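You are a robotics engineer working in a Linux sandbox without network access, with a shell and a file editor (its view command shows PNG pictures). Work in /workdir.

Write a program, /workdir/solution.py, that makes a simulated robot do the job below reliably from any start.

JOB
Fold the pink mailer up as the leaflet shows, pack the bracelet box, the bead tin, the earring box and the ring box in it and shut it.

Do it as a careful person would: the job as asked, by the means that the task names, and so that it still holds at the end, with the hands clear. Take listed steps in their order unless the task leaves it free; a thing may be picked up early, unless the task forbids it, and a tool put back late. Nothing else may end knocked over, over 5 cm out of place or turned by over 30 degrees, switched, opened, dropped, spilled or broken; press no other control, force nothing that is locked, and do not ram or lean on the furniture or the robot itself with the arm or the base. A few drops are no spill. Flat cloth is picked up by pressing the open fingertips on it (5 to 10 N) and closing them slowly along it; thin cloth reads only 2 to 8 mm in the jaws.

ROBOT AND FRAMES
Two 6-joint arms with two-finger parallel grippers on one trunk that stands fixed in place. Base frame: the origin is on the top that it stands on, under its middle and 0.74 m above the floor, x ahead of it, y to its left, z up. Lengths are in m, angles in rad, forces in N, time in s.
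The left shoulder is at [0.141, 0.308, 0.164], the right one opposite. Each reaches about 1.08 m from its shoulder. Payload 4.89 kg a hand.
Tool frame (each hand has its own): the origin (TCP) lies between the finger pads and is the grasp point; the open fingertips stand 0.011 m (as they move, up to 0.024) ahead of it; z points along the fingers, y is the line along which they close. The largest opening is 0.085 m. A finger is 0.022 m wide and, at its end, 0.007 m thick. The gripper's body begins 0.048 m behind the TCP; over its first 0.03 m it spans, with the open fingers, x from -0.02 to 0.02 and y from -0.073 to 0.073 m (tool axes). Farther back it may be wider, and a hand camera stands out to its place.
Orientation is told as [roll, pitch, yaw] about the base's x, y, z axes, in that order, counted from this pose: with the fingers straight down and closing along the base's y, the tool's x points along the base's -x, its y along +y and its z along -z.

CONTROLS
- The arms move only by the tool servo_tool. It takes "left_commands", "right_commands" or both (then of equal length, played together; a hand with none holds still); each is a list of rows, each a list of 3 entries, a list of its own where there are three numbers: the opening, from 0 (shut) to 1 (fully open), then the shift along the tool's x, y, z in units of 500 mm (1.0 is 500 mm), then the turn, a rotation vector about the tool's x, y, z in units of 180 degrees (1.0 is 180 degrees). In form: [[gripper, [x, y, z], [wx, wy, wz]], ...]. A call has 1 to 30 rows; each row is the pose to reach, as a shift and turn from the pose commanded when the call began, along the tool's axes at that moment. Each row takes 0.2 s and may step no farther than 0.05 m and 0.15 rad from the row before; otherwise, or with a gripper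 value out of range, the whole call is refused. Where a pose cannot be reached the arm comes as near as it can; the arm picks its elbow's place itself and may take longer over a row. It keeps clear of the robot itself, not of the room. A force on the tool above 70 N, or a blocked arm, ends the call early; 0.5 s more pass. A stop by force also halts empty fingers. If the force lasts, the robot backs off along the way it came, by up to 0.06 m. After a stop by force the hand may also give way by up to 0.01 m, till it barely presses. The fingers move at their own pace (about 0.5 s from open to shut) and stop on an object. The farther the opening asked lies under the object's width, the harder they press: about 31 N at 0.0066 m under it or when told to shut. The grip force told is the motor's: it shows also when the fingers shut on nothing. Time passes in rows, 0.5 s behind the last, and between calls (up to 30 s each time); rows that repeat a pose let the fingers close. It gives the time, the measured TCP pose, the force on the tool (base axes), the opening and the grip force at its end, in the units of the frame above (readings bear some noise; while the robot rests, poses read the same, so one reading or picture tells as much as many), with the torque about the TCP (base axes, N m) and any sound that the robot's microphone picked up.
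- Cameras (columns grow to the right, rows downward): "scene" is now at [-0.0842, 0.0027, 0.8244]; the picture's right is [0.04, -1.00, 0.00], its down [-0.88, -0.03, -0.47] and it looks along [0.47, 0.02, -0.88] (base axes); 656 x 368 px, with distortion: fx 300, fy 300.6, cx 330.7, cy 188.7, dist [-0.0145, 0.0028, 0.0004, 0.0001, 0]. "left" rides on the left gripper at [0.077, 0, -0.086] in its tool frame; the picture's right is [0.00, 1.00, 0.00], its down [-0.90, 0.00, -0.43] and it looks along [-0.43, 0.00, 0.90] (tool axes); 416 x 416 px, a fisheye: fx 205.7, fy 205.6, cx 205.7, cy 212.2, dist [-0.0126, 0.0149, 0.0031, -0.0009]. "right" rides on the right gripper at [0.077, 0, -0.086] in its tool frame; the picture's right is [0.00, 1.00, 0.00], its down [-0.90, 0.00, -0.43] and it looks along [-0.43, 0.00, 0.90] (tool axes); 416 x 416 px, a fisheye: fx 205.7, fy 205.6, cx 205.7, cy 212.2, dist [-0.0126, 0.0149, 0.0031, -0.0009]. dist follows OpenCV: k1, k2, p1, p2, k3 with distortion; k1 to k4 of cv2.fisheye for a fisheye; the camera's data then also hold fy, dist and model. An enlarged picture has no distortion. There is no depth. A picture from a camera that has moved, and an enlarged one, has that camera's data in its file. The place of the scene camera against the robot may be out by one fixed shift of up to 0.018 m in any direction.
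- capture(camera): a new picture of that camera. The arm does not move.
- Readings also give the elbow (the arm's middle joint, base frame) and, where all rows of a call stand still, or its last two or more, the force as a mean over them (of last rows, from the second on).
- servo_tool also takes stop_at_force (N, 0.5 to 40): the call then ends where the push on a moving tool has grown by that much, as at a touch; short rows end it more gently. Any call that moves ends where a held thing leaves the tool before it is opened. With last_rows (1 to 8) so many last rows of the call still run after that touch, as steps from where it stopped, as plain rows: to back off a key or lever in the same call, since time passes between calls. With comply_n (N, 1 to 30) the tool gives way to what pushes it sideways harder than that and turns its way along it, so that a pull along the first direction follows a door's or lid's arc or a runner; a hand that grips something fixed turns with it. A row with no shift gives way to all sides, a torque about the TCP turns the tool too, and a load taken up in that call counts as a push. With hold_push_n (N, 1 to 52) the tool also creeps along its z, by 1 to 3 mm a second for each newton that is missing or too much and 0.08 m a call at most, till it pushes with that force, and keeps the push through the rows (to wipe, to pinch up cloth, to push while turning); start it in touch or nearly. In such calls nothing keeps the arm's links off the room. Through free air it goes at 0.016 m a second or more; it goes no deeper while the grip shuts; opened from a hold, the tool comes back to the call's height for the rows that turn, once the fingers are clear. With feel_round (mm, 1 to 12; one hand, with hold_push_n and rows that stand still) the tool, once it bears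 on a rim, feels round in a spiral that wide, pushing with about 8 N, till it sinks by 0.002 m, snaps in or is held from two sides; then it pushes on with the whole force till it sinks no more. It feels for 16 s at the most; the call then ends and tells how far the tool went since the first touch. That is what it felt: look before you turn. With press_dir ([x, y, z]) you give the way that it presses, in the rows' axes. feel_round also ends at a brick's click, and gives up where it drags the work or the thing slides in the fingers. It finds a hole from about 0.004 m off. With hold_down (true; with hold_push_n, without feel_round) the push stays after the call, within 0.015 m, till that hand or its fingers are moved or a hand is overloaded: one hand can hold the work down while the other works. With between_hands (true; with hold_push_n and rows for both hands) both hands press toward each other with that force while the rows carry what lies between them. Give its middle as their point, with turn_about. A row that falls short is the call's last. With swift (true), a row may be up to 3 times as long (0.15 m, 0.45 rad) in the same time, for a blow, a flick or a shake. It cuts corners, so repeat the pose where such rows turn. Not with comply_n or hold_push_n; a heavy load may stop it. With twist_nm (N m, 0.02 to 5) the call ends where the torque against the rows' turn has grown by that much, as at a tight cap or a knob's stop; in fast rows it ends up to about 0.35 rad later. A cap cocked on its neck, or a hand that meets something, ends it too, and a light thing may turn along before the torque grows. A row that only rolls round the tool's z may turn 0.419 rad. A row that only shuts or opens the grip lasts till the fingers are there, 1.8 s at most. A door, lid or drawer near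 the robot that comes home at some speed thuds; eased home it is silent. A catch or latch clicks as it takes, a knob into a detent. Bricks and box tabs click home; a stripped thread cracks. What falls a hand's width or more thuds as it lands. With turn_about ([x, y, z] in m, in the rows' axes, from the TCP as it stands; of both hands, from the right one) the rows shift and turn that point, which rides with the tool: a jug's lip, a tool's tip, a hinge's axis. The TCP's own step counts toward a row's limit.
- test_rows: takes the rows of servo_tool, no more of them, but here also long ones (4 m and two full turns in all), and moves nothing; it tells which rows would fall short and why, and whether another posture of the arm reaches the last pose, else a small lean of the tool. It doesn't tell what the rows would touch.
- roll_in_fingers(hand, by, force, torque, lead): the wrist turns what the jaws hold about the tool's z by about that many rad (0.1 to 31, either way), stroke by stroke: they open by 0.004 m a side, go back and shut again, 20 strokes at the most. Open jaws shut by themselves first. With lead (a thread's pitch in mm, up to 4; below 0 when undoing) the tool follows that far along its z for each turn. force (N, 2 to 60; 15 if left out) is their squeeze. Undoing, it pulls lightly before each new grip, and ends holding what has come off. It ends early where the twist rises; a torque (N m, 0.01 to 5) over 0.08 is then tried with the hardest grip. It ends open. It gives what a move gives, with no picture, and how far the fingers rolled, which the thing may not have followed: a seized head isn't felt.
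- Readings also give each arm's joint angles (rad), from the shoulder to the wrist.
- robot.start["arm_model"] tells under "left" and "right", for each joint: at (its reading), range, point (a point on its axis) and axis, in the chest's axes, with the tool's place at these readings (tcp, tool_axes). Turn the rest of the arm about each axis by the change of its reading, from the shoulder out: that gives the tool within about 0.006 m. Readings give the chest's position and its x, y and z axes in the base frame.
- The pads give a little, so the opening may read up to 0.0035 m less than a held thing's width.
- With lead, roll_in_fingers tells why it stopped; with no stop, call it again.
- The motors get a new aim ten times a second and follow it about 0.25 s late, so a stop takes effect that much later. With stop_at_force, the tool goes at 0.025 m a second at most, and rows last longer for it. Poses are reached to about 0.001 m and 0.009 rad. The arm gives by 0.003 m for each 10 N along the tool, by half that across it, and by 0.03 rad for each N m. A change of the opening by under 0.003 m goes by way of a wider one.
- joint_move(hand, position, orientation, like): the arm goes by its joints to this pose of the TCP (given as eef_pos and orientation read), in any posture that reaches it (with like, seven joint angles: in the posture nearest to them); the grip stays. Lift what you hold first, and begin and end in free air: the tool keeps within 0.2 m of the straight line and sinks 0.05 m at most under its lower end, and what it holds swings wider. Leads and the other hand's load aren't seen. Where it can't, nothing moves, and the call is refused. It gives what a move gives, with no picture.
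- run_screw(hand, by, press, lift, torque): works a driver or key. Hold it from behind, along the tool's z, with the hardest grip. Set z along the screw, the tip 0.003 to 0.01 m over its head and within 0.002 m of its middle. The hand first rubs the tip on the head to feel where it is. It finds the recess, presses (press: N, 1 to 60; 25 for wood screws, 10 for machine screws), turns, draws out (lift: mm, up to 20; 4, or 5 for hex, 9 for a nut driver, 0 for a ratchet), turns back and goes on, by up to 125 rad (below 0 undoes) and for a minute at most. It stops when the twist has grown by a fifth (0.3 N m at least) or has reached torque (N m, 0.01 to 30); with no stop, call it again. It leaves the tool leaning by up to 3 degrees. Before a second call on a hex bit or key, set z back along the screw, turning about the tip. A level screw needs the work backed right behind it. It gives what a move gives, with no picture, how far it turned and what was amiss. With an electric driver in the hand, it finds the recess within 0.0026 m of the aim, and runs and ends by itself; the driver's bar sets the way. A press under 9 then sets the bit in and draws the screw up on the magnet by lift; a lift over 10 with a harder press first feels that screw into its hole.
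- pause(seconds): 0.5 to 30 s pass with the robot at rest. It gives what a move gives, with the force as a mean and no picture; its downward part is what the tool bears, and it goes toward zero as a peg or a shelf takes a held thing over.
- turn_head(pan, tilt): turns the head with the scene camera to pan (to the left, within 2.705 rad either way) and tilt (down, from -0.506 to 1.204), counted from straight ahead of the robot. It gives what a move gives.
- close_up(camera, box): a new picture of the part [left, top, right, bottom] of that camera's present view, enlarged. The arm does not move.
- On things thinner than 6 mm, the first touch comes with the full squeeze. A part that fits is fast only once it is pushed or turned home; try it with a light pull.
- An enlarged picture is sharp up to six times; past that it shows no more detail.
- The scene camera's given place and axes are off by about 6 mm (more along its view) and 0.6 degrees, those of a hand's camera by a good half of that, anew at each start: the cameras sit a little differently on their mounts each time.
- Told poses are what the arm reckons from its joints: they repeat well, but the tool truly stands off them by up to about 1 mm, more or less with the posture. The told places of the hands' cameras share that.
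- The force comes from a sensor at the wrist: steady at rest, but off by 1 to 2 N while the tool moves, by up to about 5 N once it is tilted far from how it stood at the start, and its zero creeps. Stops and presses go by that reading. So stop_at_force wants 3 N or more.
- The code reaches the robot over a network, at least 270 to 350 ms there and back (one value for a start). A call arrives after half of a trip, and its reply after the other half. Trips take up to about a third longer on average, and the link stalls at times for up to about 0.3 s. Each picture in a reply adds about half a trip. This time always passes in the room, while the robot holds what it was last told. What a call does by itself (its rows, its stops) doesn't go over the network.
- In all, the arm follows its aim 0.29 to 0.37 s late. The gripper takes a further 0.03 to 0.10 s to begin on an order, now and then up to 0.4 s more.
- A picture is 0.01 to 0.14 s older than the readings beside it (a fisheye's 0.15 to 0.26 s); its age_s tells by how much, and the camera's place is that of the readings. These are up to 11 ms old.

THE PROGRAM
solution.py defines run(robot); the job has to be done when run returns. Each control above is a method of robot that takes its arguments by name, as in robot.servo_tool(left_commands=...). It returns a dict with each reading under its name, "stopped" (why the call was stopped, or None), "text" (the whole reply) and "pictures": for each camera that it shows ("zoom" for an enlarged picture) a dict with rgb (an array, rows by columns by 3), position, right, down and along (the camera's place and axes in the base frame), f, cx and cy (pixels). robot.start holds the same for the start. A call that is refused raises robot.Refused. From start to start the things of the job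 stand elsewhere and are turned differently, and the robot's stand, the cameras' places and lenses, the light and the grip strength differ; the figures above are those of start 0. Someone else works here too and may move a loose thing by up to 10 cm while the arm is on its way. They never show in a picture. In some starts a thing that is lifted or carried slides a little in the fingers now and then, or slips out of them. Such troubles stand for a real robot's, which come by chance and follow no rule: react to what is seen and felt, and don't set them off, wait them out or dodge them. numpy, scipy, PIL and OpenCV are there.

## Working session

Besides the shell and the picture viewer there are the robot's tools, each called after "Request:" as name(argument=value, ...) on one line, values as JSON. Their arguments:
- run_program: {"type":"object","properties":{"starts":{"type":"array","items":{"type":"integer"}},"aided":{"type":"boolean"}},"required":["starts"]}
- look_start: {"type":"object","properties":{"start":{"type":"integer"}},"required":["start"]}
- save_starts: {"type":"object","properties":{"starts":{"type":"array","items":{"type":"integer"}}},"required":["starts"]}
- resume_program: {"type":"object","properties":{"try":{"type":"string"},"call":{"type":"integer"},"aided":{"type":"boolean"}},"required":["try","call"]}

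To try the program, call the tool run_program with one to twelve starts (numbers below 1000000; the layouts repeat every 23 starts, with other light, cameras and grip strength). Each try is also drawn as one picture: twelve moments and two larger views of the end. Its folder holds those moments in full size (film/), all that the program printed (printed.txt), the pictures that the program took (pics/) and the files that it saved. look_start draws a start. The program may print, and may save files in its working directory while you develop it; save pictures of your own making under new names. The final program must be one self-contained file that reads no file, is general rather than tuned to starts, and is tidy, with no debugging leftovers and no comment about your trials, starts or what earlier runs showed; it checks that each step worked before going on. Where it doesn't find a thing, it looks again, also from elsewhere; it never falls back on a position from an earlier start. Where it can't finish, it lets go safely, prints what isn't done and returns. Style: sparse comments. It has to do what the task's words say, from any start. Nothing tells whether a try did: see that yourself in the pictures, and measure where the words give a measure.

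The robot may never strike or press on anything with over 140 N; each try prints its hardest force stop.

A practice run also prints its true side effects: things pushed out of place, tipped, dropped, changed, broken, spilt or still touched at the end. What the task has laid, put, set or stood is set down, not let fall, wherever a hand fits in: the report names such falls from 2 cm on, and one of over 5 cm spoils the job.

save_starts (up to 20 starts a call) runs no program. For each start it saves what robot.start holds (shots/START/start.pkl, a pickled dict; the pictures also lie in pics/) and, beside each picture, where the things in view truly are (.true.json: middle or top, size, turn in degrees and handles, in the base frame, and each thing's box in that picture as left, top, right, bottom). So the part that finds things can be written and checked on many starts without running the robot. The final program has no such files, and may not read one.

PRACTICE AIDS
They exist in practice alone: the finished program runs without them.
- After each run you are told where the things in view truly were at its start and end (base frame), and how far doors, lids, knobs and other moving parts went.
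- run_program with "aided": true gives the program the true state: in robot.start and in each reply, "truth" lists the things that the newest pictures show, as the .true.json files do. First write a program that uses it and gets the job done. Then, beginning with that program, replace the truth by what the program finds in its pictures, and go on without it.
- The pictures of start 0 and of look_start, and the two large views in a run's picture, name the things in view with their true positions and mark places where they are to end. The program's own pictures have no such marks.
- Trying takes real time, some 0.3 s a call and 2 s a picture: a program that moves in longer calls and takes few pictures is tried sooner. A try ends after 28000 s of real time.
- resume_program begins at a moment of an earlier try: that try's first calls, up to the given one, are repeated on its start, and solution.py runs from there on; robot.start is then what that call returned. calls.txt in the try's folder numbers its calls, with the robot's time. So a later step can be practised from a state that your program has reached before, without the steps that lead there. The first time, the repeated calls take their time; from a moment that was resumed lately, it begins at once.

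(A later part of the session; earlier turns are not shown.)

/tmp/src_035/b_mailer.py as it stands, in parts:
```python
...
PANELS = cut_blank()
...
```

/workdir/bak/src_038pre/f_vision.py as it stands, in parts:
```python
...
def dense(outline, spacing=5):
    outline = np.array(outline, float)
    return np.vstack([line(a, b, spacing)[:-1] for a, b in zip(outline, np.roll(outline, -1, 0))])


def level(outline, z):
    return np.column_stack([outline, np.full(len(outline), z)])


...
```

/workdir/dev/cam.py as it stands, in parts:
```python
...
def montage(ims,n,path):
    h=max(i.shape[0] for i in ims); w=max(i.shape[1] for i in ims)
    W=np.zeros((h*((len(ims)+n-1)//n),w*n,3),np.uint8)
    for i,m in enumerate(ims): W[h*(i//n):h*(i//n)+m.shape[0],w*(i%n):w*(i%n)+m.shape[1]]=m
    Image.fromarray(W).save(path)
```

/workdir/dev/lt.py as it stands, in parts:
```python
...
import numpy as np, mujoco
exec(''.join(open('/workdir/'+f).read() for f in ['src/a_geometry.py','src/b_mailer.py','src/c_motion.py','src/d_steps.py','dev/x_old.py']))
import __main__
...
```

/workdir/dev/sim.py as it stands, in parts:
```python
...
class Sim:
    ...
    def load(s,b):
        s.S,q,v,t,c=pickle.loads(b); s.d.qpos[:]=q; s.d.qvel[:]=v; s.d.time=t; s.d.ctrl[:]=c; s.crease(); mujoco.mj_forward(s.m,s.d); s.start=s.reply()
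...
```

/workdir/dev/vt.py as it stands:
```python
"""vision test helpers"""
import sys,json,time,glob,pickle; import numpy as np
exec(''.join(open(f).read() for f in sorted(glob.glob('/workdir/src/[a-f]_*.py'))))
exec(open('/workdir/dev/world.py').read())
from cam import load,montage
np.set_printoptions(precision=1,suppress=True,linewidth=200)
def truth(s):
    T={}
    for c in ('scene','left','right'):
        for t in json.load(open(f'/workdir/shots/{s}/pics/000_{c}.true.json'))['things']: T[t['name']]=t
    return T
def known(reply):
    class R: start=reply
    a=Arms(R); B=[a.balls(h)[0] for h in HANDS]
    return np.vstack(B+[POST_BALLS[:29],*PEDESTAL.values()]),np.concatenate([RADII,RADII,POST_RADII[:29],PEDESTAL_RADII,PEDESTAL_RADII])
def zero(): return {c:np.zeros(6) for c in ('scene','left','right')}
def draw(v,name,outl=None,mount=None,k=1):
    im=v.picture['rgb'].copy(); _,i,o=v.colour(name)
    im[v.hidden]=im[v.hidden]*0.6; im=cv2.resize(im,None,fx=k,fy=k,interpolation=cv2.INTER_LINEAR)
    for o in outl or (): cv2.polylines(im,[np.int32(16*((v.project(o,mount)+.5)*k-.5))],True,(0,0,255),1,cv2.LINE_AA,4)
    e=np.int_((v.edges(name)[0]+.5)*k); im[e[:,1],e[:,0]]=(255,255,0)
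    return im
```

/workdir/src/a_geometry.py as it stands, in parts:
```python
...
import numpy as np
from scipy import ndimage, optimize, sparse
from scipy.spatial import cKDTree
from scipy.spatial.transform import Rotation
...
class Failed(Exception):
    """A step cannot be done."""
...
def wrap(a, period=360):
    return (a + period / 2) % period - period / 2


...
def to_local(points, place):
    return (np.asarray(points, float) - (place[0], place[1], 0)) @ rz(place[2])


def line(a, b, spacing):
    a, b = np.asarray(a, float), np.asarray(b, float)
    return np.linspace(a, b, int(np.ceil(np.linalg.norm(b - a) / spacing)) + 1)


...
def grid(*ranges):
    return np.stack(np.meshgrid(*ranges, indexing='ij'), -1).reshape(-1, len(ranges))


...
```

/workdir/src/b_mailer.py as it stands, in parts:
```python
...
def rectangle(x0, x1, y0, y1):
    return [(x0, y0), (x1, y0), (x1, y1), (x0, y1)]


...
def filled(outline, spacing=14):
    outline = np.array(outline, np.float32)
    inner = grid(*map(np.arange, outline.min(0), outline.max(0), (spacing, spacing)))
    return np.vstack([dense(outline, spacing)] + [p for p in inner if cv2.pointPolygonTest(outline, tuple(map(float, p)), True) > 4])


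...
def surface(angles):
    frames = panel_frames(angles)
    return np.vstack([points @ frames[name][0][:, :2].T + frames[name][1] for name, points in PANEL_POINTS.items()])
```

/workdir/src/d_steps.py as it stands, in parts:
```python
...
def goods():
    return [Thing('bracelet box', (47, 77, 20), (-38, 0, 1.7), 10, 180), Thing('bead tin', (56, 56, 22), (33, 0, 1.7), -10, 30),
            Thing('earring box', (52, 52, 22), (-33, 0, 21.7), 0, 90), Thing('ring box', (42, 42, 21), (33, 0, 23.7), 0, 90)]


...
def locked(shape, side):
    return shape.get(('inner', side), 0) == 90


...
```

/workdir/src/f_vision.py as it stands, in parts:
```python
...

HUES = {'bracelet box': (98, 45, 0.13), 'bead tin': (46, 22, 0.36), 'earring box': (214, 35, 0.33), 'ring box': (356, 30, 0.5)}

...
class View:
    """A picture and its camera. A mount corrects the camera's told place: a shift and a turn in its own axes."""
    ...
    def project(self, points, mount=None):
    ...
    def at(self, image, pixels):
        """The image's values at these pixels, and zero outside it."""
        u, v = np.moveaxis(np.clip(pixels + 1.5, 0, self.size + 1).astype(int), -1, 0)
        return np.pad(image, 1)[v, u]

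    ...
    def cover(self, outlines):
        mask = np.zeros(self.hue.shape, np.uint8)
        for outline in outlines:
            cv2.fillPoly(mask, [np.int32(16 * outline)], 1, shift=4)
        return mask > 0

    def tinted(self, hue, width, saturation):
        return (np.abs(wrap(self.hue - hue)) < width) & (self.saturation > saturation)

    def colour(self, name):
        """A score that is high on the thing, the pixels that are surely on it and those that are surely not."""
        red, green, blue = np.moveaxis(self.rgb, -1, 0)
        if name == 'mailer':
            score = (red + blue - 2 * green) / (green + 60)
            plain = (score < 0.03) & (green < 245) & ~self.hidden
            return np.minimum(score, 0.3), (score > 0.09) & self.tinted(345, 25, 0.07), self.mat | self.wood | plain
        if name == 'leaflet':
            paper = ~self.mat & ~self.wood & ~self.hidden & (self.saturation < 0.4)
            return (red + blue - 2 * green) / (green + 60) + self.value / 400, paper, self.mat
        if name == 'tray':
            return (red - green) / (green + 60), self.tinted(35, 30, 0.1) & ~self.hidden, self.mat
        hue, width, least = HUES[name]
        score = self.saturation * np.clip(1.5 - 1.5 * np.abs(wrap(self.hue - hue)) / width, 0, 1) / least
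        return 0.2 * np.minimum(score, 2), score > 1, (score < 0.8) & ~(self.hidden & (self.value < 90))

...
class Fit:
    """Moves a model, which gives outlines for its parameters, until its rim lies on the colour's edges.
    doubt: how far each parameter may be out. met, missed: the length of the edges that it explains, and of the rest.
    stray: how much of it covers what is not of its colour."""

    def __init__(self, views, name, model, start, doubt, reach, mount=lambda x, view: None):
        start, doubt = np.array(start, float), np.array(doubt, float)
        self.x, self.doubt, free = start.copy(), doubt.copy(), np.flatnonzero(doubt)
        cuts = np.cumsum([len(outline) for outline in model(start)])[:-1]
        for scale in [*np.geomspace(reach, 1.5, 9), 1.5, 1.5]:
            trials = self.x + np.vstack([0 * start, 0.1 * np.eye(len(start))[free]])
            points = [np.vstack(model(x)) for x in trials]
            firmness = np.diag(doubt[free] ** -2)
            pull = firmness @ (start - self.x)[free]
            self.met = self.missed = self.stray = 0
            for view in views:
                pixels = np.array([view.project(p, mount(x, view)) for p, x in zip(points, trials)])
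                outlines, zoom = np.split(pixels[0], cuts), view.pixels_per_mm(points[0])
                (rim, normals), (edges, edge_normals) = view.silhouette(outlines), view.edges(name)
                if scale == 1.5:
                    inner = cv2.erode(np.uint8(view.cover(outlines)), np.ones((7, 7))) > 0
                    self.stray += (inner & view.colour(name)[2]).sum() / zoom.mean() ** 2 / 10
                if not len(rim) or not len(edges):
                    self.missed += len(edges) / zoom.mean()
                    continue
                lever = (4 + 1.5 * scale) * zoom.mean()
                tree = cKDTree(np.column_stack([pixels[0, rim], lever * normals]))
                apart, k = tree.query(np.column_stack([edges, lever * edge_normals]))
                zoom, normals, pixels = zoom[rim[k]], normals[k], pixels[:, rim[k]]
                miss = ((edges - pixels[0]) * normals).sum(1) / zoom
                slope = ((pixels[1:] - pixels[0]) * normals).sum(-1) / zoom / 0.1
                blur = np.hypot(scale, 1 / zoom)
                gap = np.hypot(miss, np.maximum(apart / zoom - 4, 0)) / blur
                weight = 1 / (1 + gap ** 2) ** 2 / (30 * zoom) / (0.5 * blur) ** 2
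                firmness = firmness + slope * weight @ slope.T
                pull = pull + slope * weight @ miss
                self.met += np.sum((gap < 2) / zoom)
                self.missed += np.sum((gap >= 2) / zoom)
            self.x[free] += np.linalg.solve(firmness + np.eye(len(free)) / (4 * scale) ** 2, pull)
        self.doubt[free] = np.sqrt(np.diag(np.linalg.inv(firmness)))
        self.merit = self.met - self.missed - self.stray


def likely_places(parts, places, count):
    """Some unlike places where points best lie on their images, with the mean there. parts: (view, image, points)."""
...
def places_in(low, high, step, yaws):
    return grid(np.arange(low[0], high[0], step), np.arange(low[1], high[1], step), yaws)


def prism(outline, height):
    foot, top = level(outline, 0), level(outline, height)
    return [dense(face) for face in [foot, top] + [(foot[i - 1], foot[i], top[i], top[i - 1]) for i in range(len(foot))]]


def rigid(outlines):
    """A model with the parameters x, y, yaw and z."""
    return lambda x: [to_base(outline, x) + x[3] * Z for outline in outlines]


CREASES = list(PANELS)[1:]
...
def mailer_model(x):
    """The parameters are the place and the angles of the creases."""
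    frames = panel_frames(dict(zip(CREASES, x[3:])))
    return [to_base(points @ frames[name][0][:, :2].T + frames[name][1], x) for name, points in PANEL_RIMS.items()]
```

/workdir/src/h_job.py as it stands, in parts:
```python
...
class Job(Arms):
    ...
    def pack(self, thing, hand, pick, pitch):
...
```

```bash
cd /workdir; python3 - <<'EOF'
s=open('src/f_vision.py').read()
def rep(a,b,n=1):
    global s
    assert s.count(a)>=1,a
    s=s.replace(a,b)
a=s.index("        if name == 'leaflet':"); b=s.index("        hue, width, least = HUES[name]")
s=s[:a]+'''        if name == 'clutter':
            return (red - green) / (green + 60) + self.value / 600, ~self.mat & ~self.hidden, self.mat
'''+s[b:]
rep("'earring box': (214, 35, 0.33)","'earring box': (214, 35, 0.4)")
rep('''    doubt: how far each parameter may be out. met, missed: the length of the edges that it explains, and of the rest.
    stray: how much of it covers what is not of its colour."""''','''    doubt: how far each parameter may be out. met: for each view, the length of the edges that the model explains.
    missed: that of the others, and a length for what it covers that is not of its colour."""''')
rep('''            self.met = self.missed = self.stray = 0
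            for view in views:''','''            self.met, self.missed = np.zeros((2, len(views)))
            for i, view in enumerate(views):''')
rep("self.stray += (inner","self.missed[i] += (inner")
rep("self.missed += len(edges)","self.missed[i] += len(edges)")
rep("self.met += np.sum","self.met[i] += np.sum")
rep("self.missed += np.sum","self.missed[i] += np.sum")
rep('''        self.merit = self.met - self.missed - self.stray
''','''        self.merit = np.sum(self.met - self.missed)
        self.agrees = self.met.sum() > 150 and np.all(self.missed < 0.6 * self.met + 120)
''')
s+='''

def looseness(shape, worked=()):
    """How far each crease may stand from its angle in the shape."""
    def loose(name):
        part, side = (name, 0) if isinstance(name, str) else name
        if name in worked:
            return 20
        if part in ('front', 'back') and (locked(shape, 1) or locked(shape, -1)):
            return 1.5 if locked(shape, 1) and locked(shape, -1) else 4
        if part != 'wing' and locked(shape, side):
            return 0
        return 7 if shape.get(name, 0) or PANELS[name][0] != 'base' and loose(PANELS[name][0]) else 0

    return [loose(name) for name in CREASES]


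def fit_mailer(views, place, shape, reach, worked=()):
    fit = Fit(views, 'mailer', mailer_model, [*place, *[shape.get(name, 0) for name in CREASES]],
              [20, 20, 8, *looseness(shape, worked)], reach)
    fit.place, fit.shape = fit.x[:3], {name: angle for name, angle in zip(CREASES, fit.x[3:]) if abs(angle) > 3}
    return fit


def search_mailer(view, shape, places):
    _, inside, outside = view.colour('mailer')
    found = likely_places([(view, 0.5 + 0.5 * inside - 2. * outside, surface(shape)[::3])], places, 12)
    return max((fit_mailer([view], place, shape, 15) for place, _ in found), key=lambda fit: fit.merit)


def inside(points, sides):
    return (points[..., :2] @ sides[:, :2].T - sides[:, 2]).min(-1)


FLOOR = level(grid(np.arange(-500, 800, 10), np.arange(-850, 850, 10)), 0).reshape(130, 170, 3)


def patches(view, mask, least):
    """The points of the table's plane that lie in patches of the mask at least that many cells across."""
    return cv2.morphologyEx(np.uint8(view.at(mask, view.project(FLOOR))), cv2.MORPH_OPEN, np.ones((least, least))) > 0


def find_table(view):
    """The sides of the table, as rows of (nx, ny, offset) with n inward."""
    _, labels, stats, _ = cv2.connectedComponentsWithStats(np.uint8(patches(view, view.mat, 3)))
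    if stats[1:, -1].sum() < 1000:
        raise Failed('the table is not in view')
    large = 1 + np.flatnonzero(stats[1:, -1] > 0.1 * stats[1:, -1].max())
    sides = ConvexHull(FLOOR[np.isin(labels, large)][:, :2]).equations
    return sides * (-1, -1, 1) - (0, 0, 14)


def find_on_mat(view, outlines, marks, table, earlier):
    """The place of something that stands out from the mat. marks: pairs of an image and the points that belong on it."""
    places = places_in(FLOOR[0, 0], FLOOR[-1, -1], 20, np.arange(0, 360, 10))
    found = likely_places([(view, *mark) for mark in marks], places[inside(places, table) > 30], 8)
    starts = [place for place, _ in found] + ([] if earlier is None else [earlier])
    fits = [Fit([view], 'clutter', rigid(outlines), [*place, 0], [30, 30, 10, 0], 20) for place in starts]
    best = max(fits, key=lambda fit: fit.merit)
    return best.x[:3] if best.met.sum() > 200 else earlier


TRAY_OUTLINE = rectangle(-65, 65, -160, 160)
TRAY = prism(TRAY_OUTLINE, 12)
TRAY_POINTS = np.vstack([level(filled(TRAY_OUTLINE, 10), z) for z in (0, 10)])
BOARD = grid(np.linspace(-150, 150, 31), np.linspace(0, 1, 31)) @ [[1, 0, 0], [0, 152, 265]] - (0, 97, 0)
LEAFLET = [dense(BOARD[[0, 30, -1, -31]]), dense(level(rectangle(-150, 150, -97, 96), 0))]


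def find_tray(view, table, earlier):
    marks = [(view.wood * 1. - view.mat, dense(level(TRAY_OUTLINE, 0) * (0.94, 0.97, 0) + 10 * Z, 12)),
             (view.mat * 1. - view.wood, dense(level(rectangle(-90, 90, -185, 185), 0), 12)),
             (0.5 - view.mat - view.wood - 0.5 * view.hidden, level(filled(rectangle(-45, 45, -140, 140), 20), 6))]
    return find_on_mat(view, TRAY, marks, table, earlier)


def find_leaflet(view, table, mailer, earlier):
    free = ~view.hidden & ~view.cover([view.project(outline) for outline in mailer])
    drawings = cv2.dilate(np.uint8(view.colour('mailer')[1] & free), np.ones((9, 9))) > 0
    paper = free & ~view.mat & ~view.wood & (view.value > 110)
    marks = [(0.5 * paper + drawings * paper - 2. * view.mat, BOARD[BOARD[:, 2] < 200][::5]),
             (view.mat * 1. - paper, np.vstack([line((-150, -115, 0), (150, -115, 0), 10), BOARD[:12] - 25 * X, BOARD[-31:-19] + 25 * X]))]
    return find_on_mat(view, LEAFLET, marks, table, earlier)


def find_heaps(view, table):
    """Points on strongly coloured things that are larger than those to pack."""
    points = FLOOR[patches(view, (view.saturation > 0.42) & ~view.tinted(10, 45, 0) & ~view.hidden, 7)]
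    points = points[inside(points, table) > 0]
    return np.vstack([points + z * Z for z in (30, 100)])


def find_thing(view, thing, places, tray):
    """Where the thing lies in the view, or None."""
    colour = view.colour(thing.name)[1] * 1.
    top = dense(0.86 * thing.outline, 4) if thing.round else filled(0.85 * thing.outline, 8)
    marks = [(view, colour, level(top, thing.size[2] + 3)), (view, -colour, level(dense(thing.outline * 1.6, 7), thing.size[2] / 2))]
    yaws = [0] if thing.round else np.arange(0, thing.symmetry, 15)
    (place, mean), = likely_places(marks, np.vstack([level(places, yaw) for yaw in yaws]), 1)
    if mean < 0.2:
        return None
    z = 6 if np.all(np.abs(to_local([*place[:2], 0], tray)[:2]) < (65, 160)) else 0
    return Fit([view], thing.name, rigid(prism(thing.outline, thing.size[2])), [*place, z], [8, 8, 0 if thing.round else 15, 1], 6).x
'''
open('src/f_vision.py','w').write(s)
s=open('src/a_geometry.py').read()
rep("from scipy import ndimage, optimize, sparse\nfrom scipy.spatial import cKDTree","from scipy import ndimage, sparse\nfrom scipy.spatial import ConvexHull, cKDTree")
open('src/a_geometry.py','w').write(s)
EOF
cat > dev/v3.py <<'EOF'
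from vt import *
ims=[]
for s in map(int,sys.argv[1:]):
    st=pickle.load(open(f'shots/{s}/start.pkl','rb')); T=truth(s); tr=lambda n:np.array([T[n]['centre'][0]*1e3,T[n]['centre'][1]*1e3,T[n]['yaw']]) if n in T else np.full(3,np.nan)
    t0=time.time(); M=zero(); v=View('scene',st['pictures']['scene'],M,*known(st)); table=find_table(v)
    places=places_in((-300,-600),(700,600),15,np.arange(0,360,8)); f=search_mailer(v,{},places[inside(places,table)>50])
    true=tr('pink mailer'); c=Fit([v],'mailer',lambda x:mailer_model(np.r_[true,np.zeros(len(CREASES))]),np.zeros(6),[14,14,14,.8,.8,.8],25,lambda x,v:x); M['scene']=c.x
    d=lambda a,b,p=360:'None' if a is None else str(np.r_[a[:2]-b[:2],wrap(a[2]-b[2],p)].round().astype(int)) if np.isfinite(b[0]) else str(a.round())
    table=find_table(v); blank=mailer_model(np.r_[true,np.zeros(len(CREASES))])
    tray=find_tray(v,table,None); leaf=find_leaflet(v,table,blank,None); heaps=find_heaps(v,table)
    out=[]; im=draw(v,'clutter',rigid(TRAY)([*tray,0])+(rigid(LEAFLET)([*leaf,0]) if leaf is not None else []))
    for t in goods():
        pl=grid(np.arange(-400,750,5),np.arange(-600,800,5)); at=find_thing(v,t,pl[inside(pl,table)>0],tray); out.append(d(at,tr(t.name)+(0,0,90),t.symmetry))
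    for p in v.project(heaps).astype(int): cv2.circle(im,p,1,(255,0,0))
    e=FLOOR[np.abs(inside(FLOOR,table))<5]
    for p in v.project(e).astype(int): cv2.circle(im,p,1,(255,0,255))
    print(s,'blank',d(f.place,true),'tray',d(tray,tr('order tray'),180),'leaf',d(leaf,tr('mailer leaflet')),*out,len(table),'%.1fs'%(time.time()-t0))
    ims.append(im)
montage(ims[:12],3,'/workdir/m%s.png'%(1 if sys.argv[1]=='0' else 2))
EOF
(dev/py dev/v3.py 0 2 4 8 12 14 16 19 22 1 3 5 > /tmp/a.txt 2>&1 &); dev/py dev/v3.py 6 7 9 10 11 13 15 17 18 20 21; sleep 6; cat /tmp/a.txt
```

```text
6 blank [-2  1  0] tray [ 252. -247.   85.] leaf [2 3 0] [ 1  7 -3] None [270 784  32] [ 3  4 -2] 10 6.1s
7 blank [12  6  0] tray [ 256. -188.  200.] leaf [3 2 0] [0 2 3] None [ 90 852 -24] None 8 6.2s
9 blank [19  4  0] tray [4 2 1] leaf [3 3 0] [4 2 6] None None None 13 5.3s
10 blank [ 9 20 -1] tray [ 303. -218.  289.] leaf [1 4 0] [ 9 19 48] None [-11 826  22] None 7 5.6s
11 blank [ 8 -9  0] tray [ 197. -191.   98.] leaf [0 3 2] [1 2 2] None [136 719  33] None 9 5.9s
13 blank [25  7  1] tray [-3  0  0] leaf [ 1 -3  0] [ 0 -1 -8] None [137 909  -1] [-1  0  1] 11 5.7s
15 blank [-9  3 -1] tray [-1  5  0] leaf [0 4 1] [ 1  2 -9] None [151 717 -14] None 10 5.0s
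17 blank [12 -9  1] tray [ 175. -219.  273.] leaf [ 2 -2  0] [-4  2  0] None [211 818 -22] None 9 6.5s
18 blank [16  8  0] tray [ 212. -189.  293.] leaf [2 2 0] [-2  3 -2] None [ 36 798 -27] None 10 5.3s
20 blank [ -3 -18   0] tray [-3  1  0] leaf [ 2 -2  0] [-4  2  1] None [-14 921  -4] None 11 5.4s
21 blank [-12 -13   0] tray [156 444  87] leaf [0 1 1] [ 2  1 -2] None [-170 -208   34] [ 2  3 -2] 14 5.1s
0 blank [-2  8  0] tray [ 145. -116.  301.] leaf [ 150. -152.  211.] [ 4 -2 -2] None None [2 0 1] 10 6.3s
2 blank [-7 -4  0] tray [ 1 -2  0] leaf [-185. -144.   95.] [  5  -1 -11] None None [ 1 -2  5] 9 5.5s
4 blank [-13 -12   0] tray [127. 245.  82.] leaf [-188. -121.   82.] [-1 -2  1] None None [ 2 -2  4] 11 6.6s
8 blank [ 6 11  1] tray [ 1 -3  0] leaf [-177. -139.   94.] [ 5 -5 -4] None None [  0  -1 -33] 13 5.3s
12 blank [-1 14  1] tray [152. 245. 258.] leaf [461. 262. 270.] [-2 -1  2] None [-2 -6  0] [ 0 -4  3] 14 4.9s
14 blank [10 12 -2] tray [-2 -5  0] leaf [-196. -147.  106.] [-3 -3  1] None None [ 0 -5  0] 12 4.4s
Traceback (most recent call last):
  File "/workdir/dev/v3.py", line 11, in <module>
    out=[]; im=draw(v,'clutter',rigid(TRAY)([*tray,0])+(rigid(LEAFLET)([*leaf,0]) if leaf is not None else []))
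                                            ^^^^^^^^^
TypeError: Value after * must be an iterable, not NoneType
```

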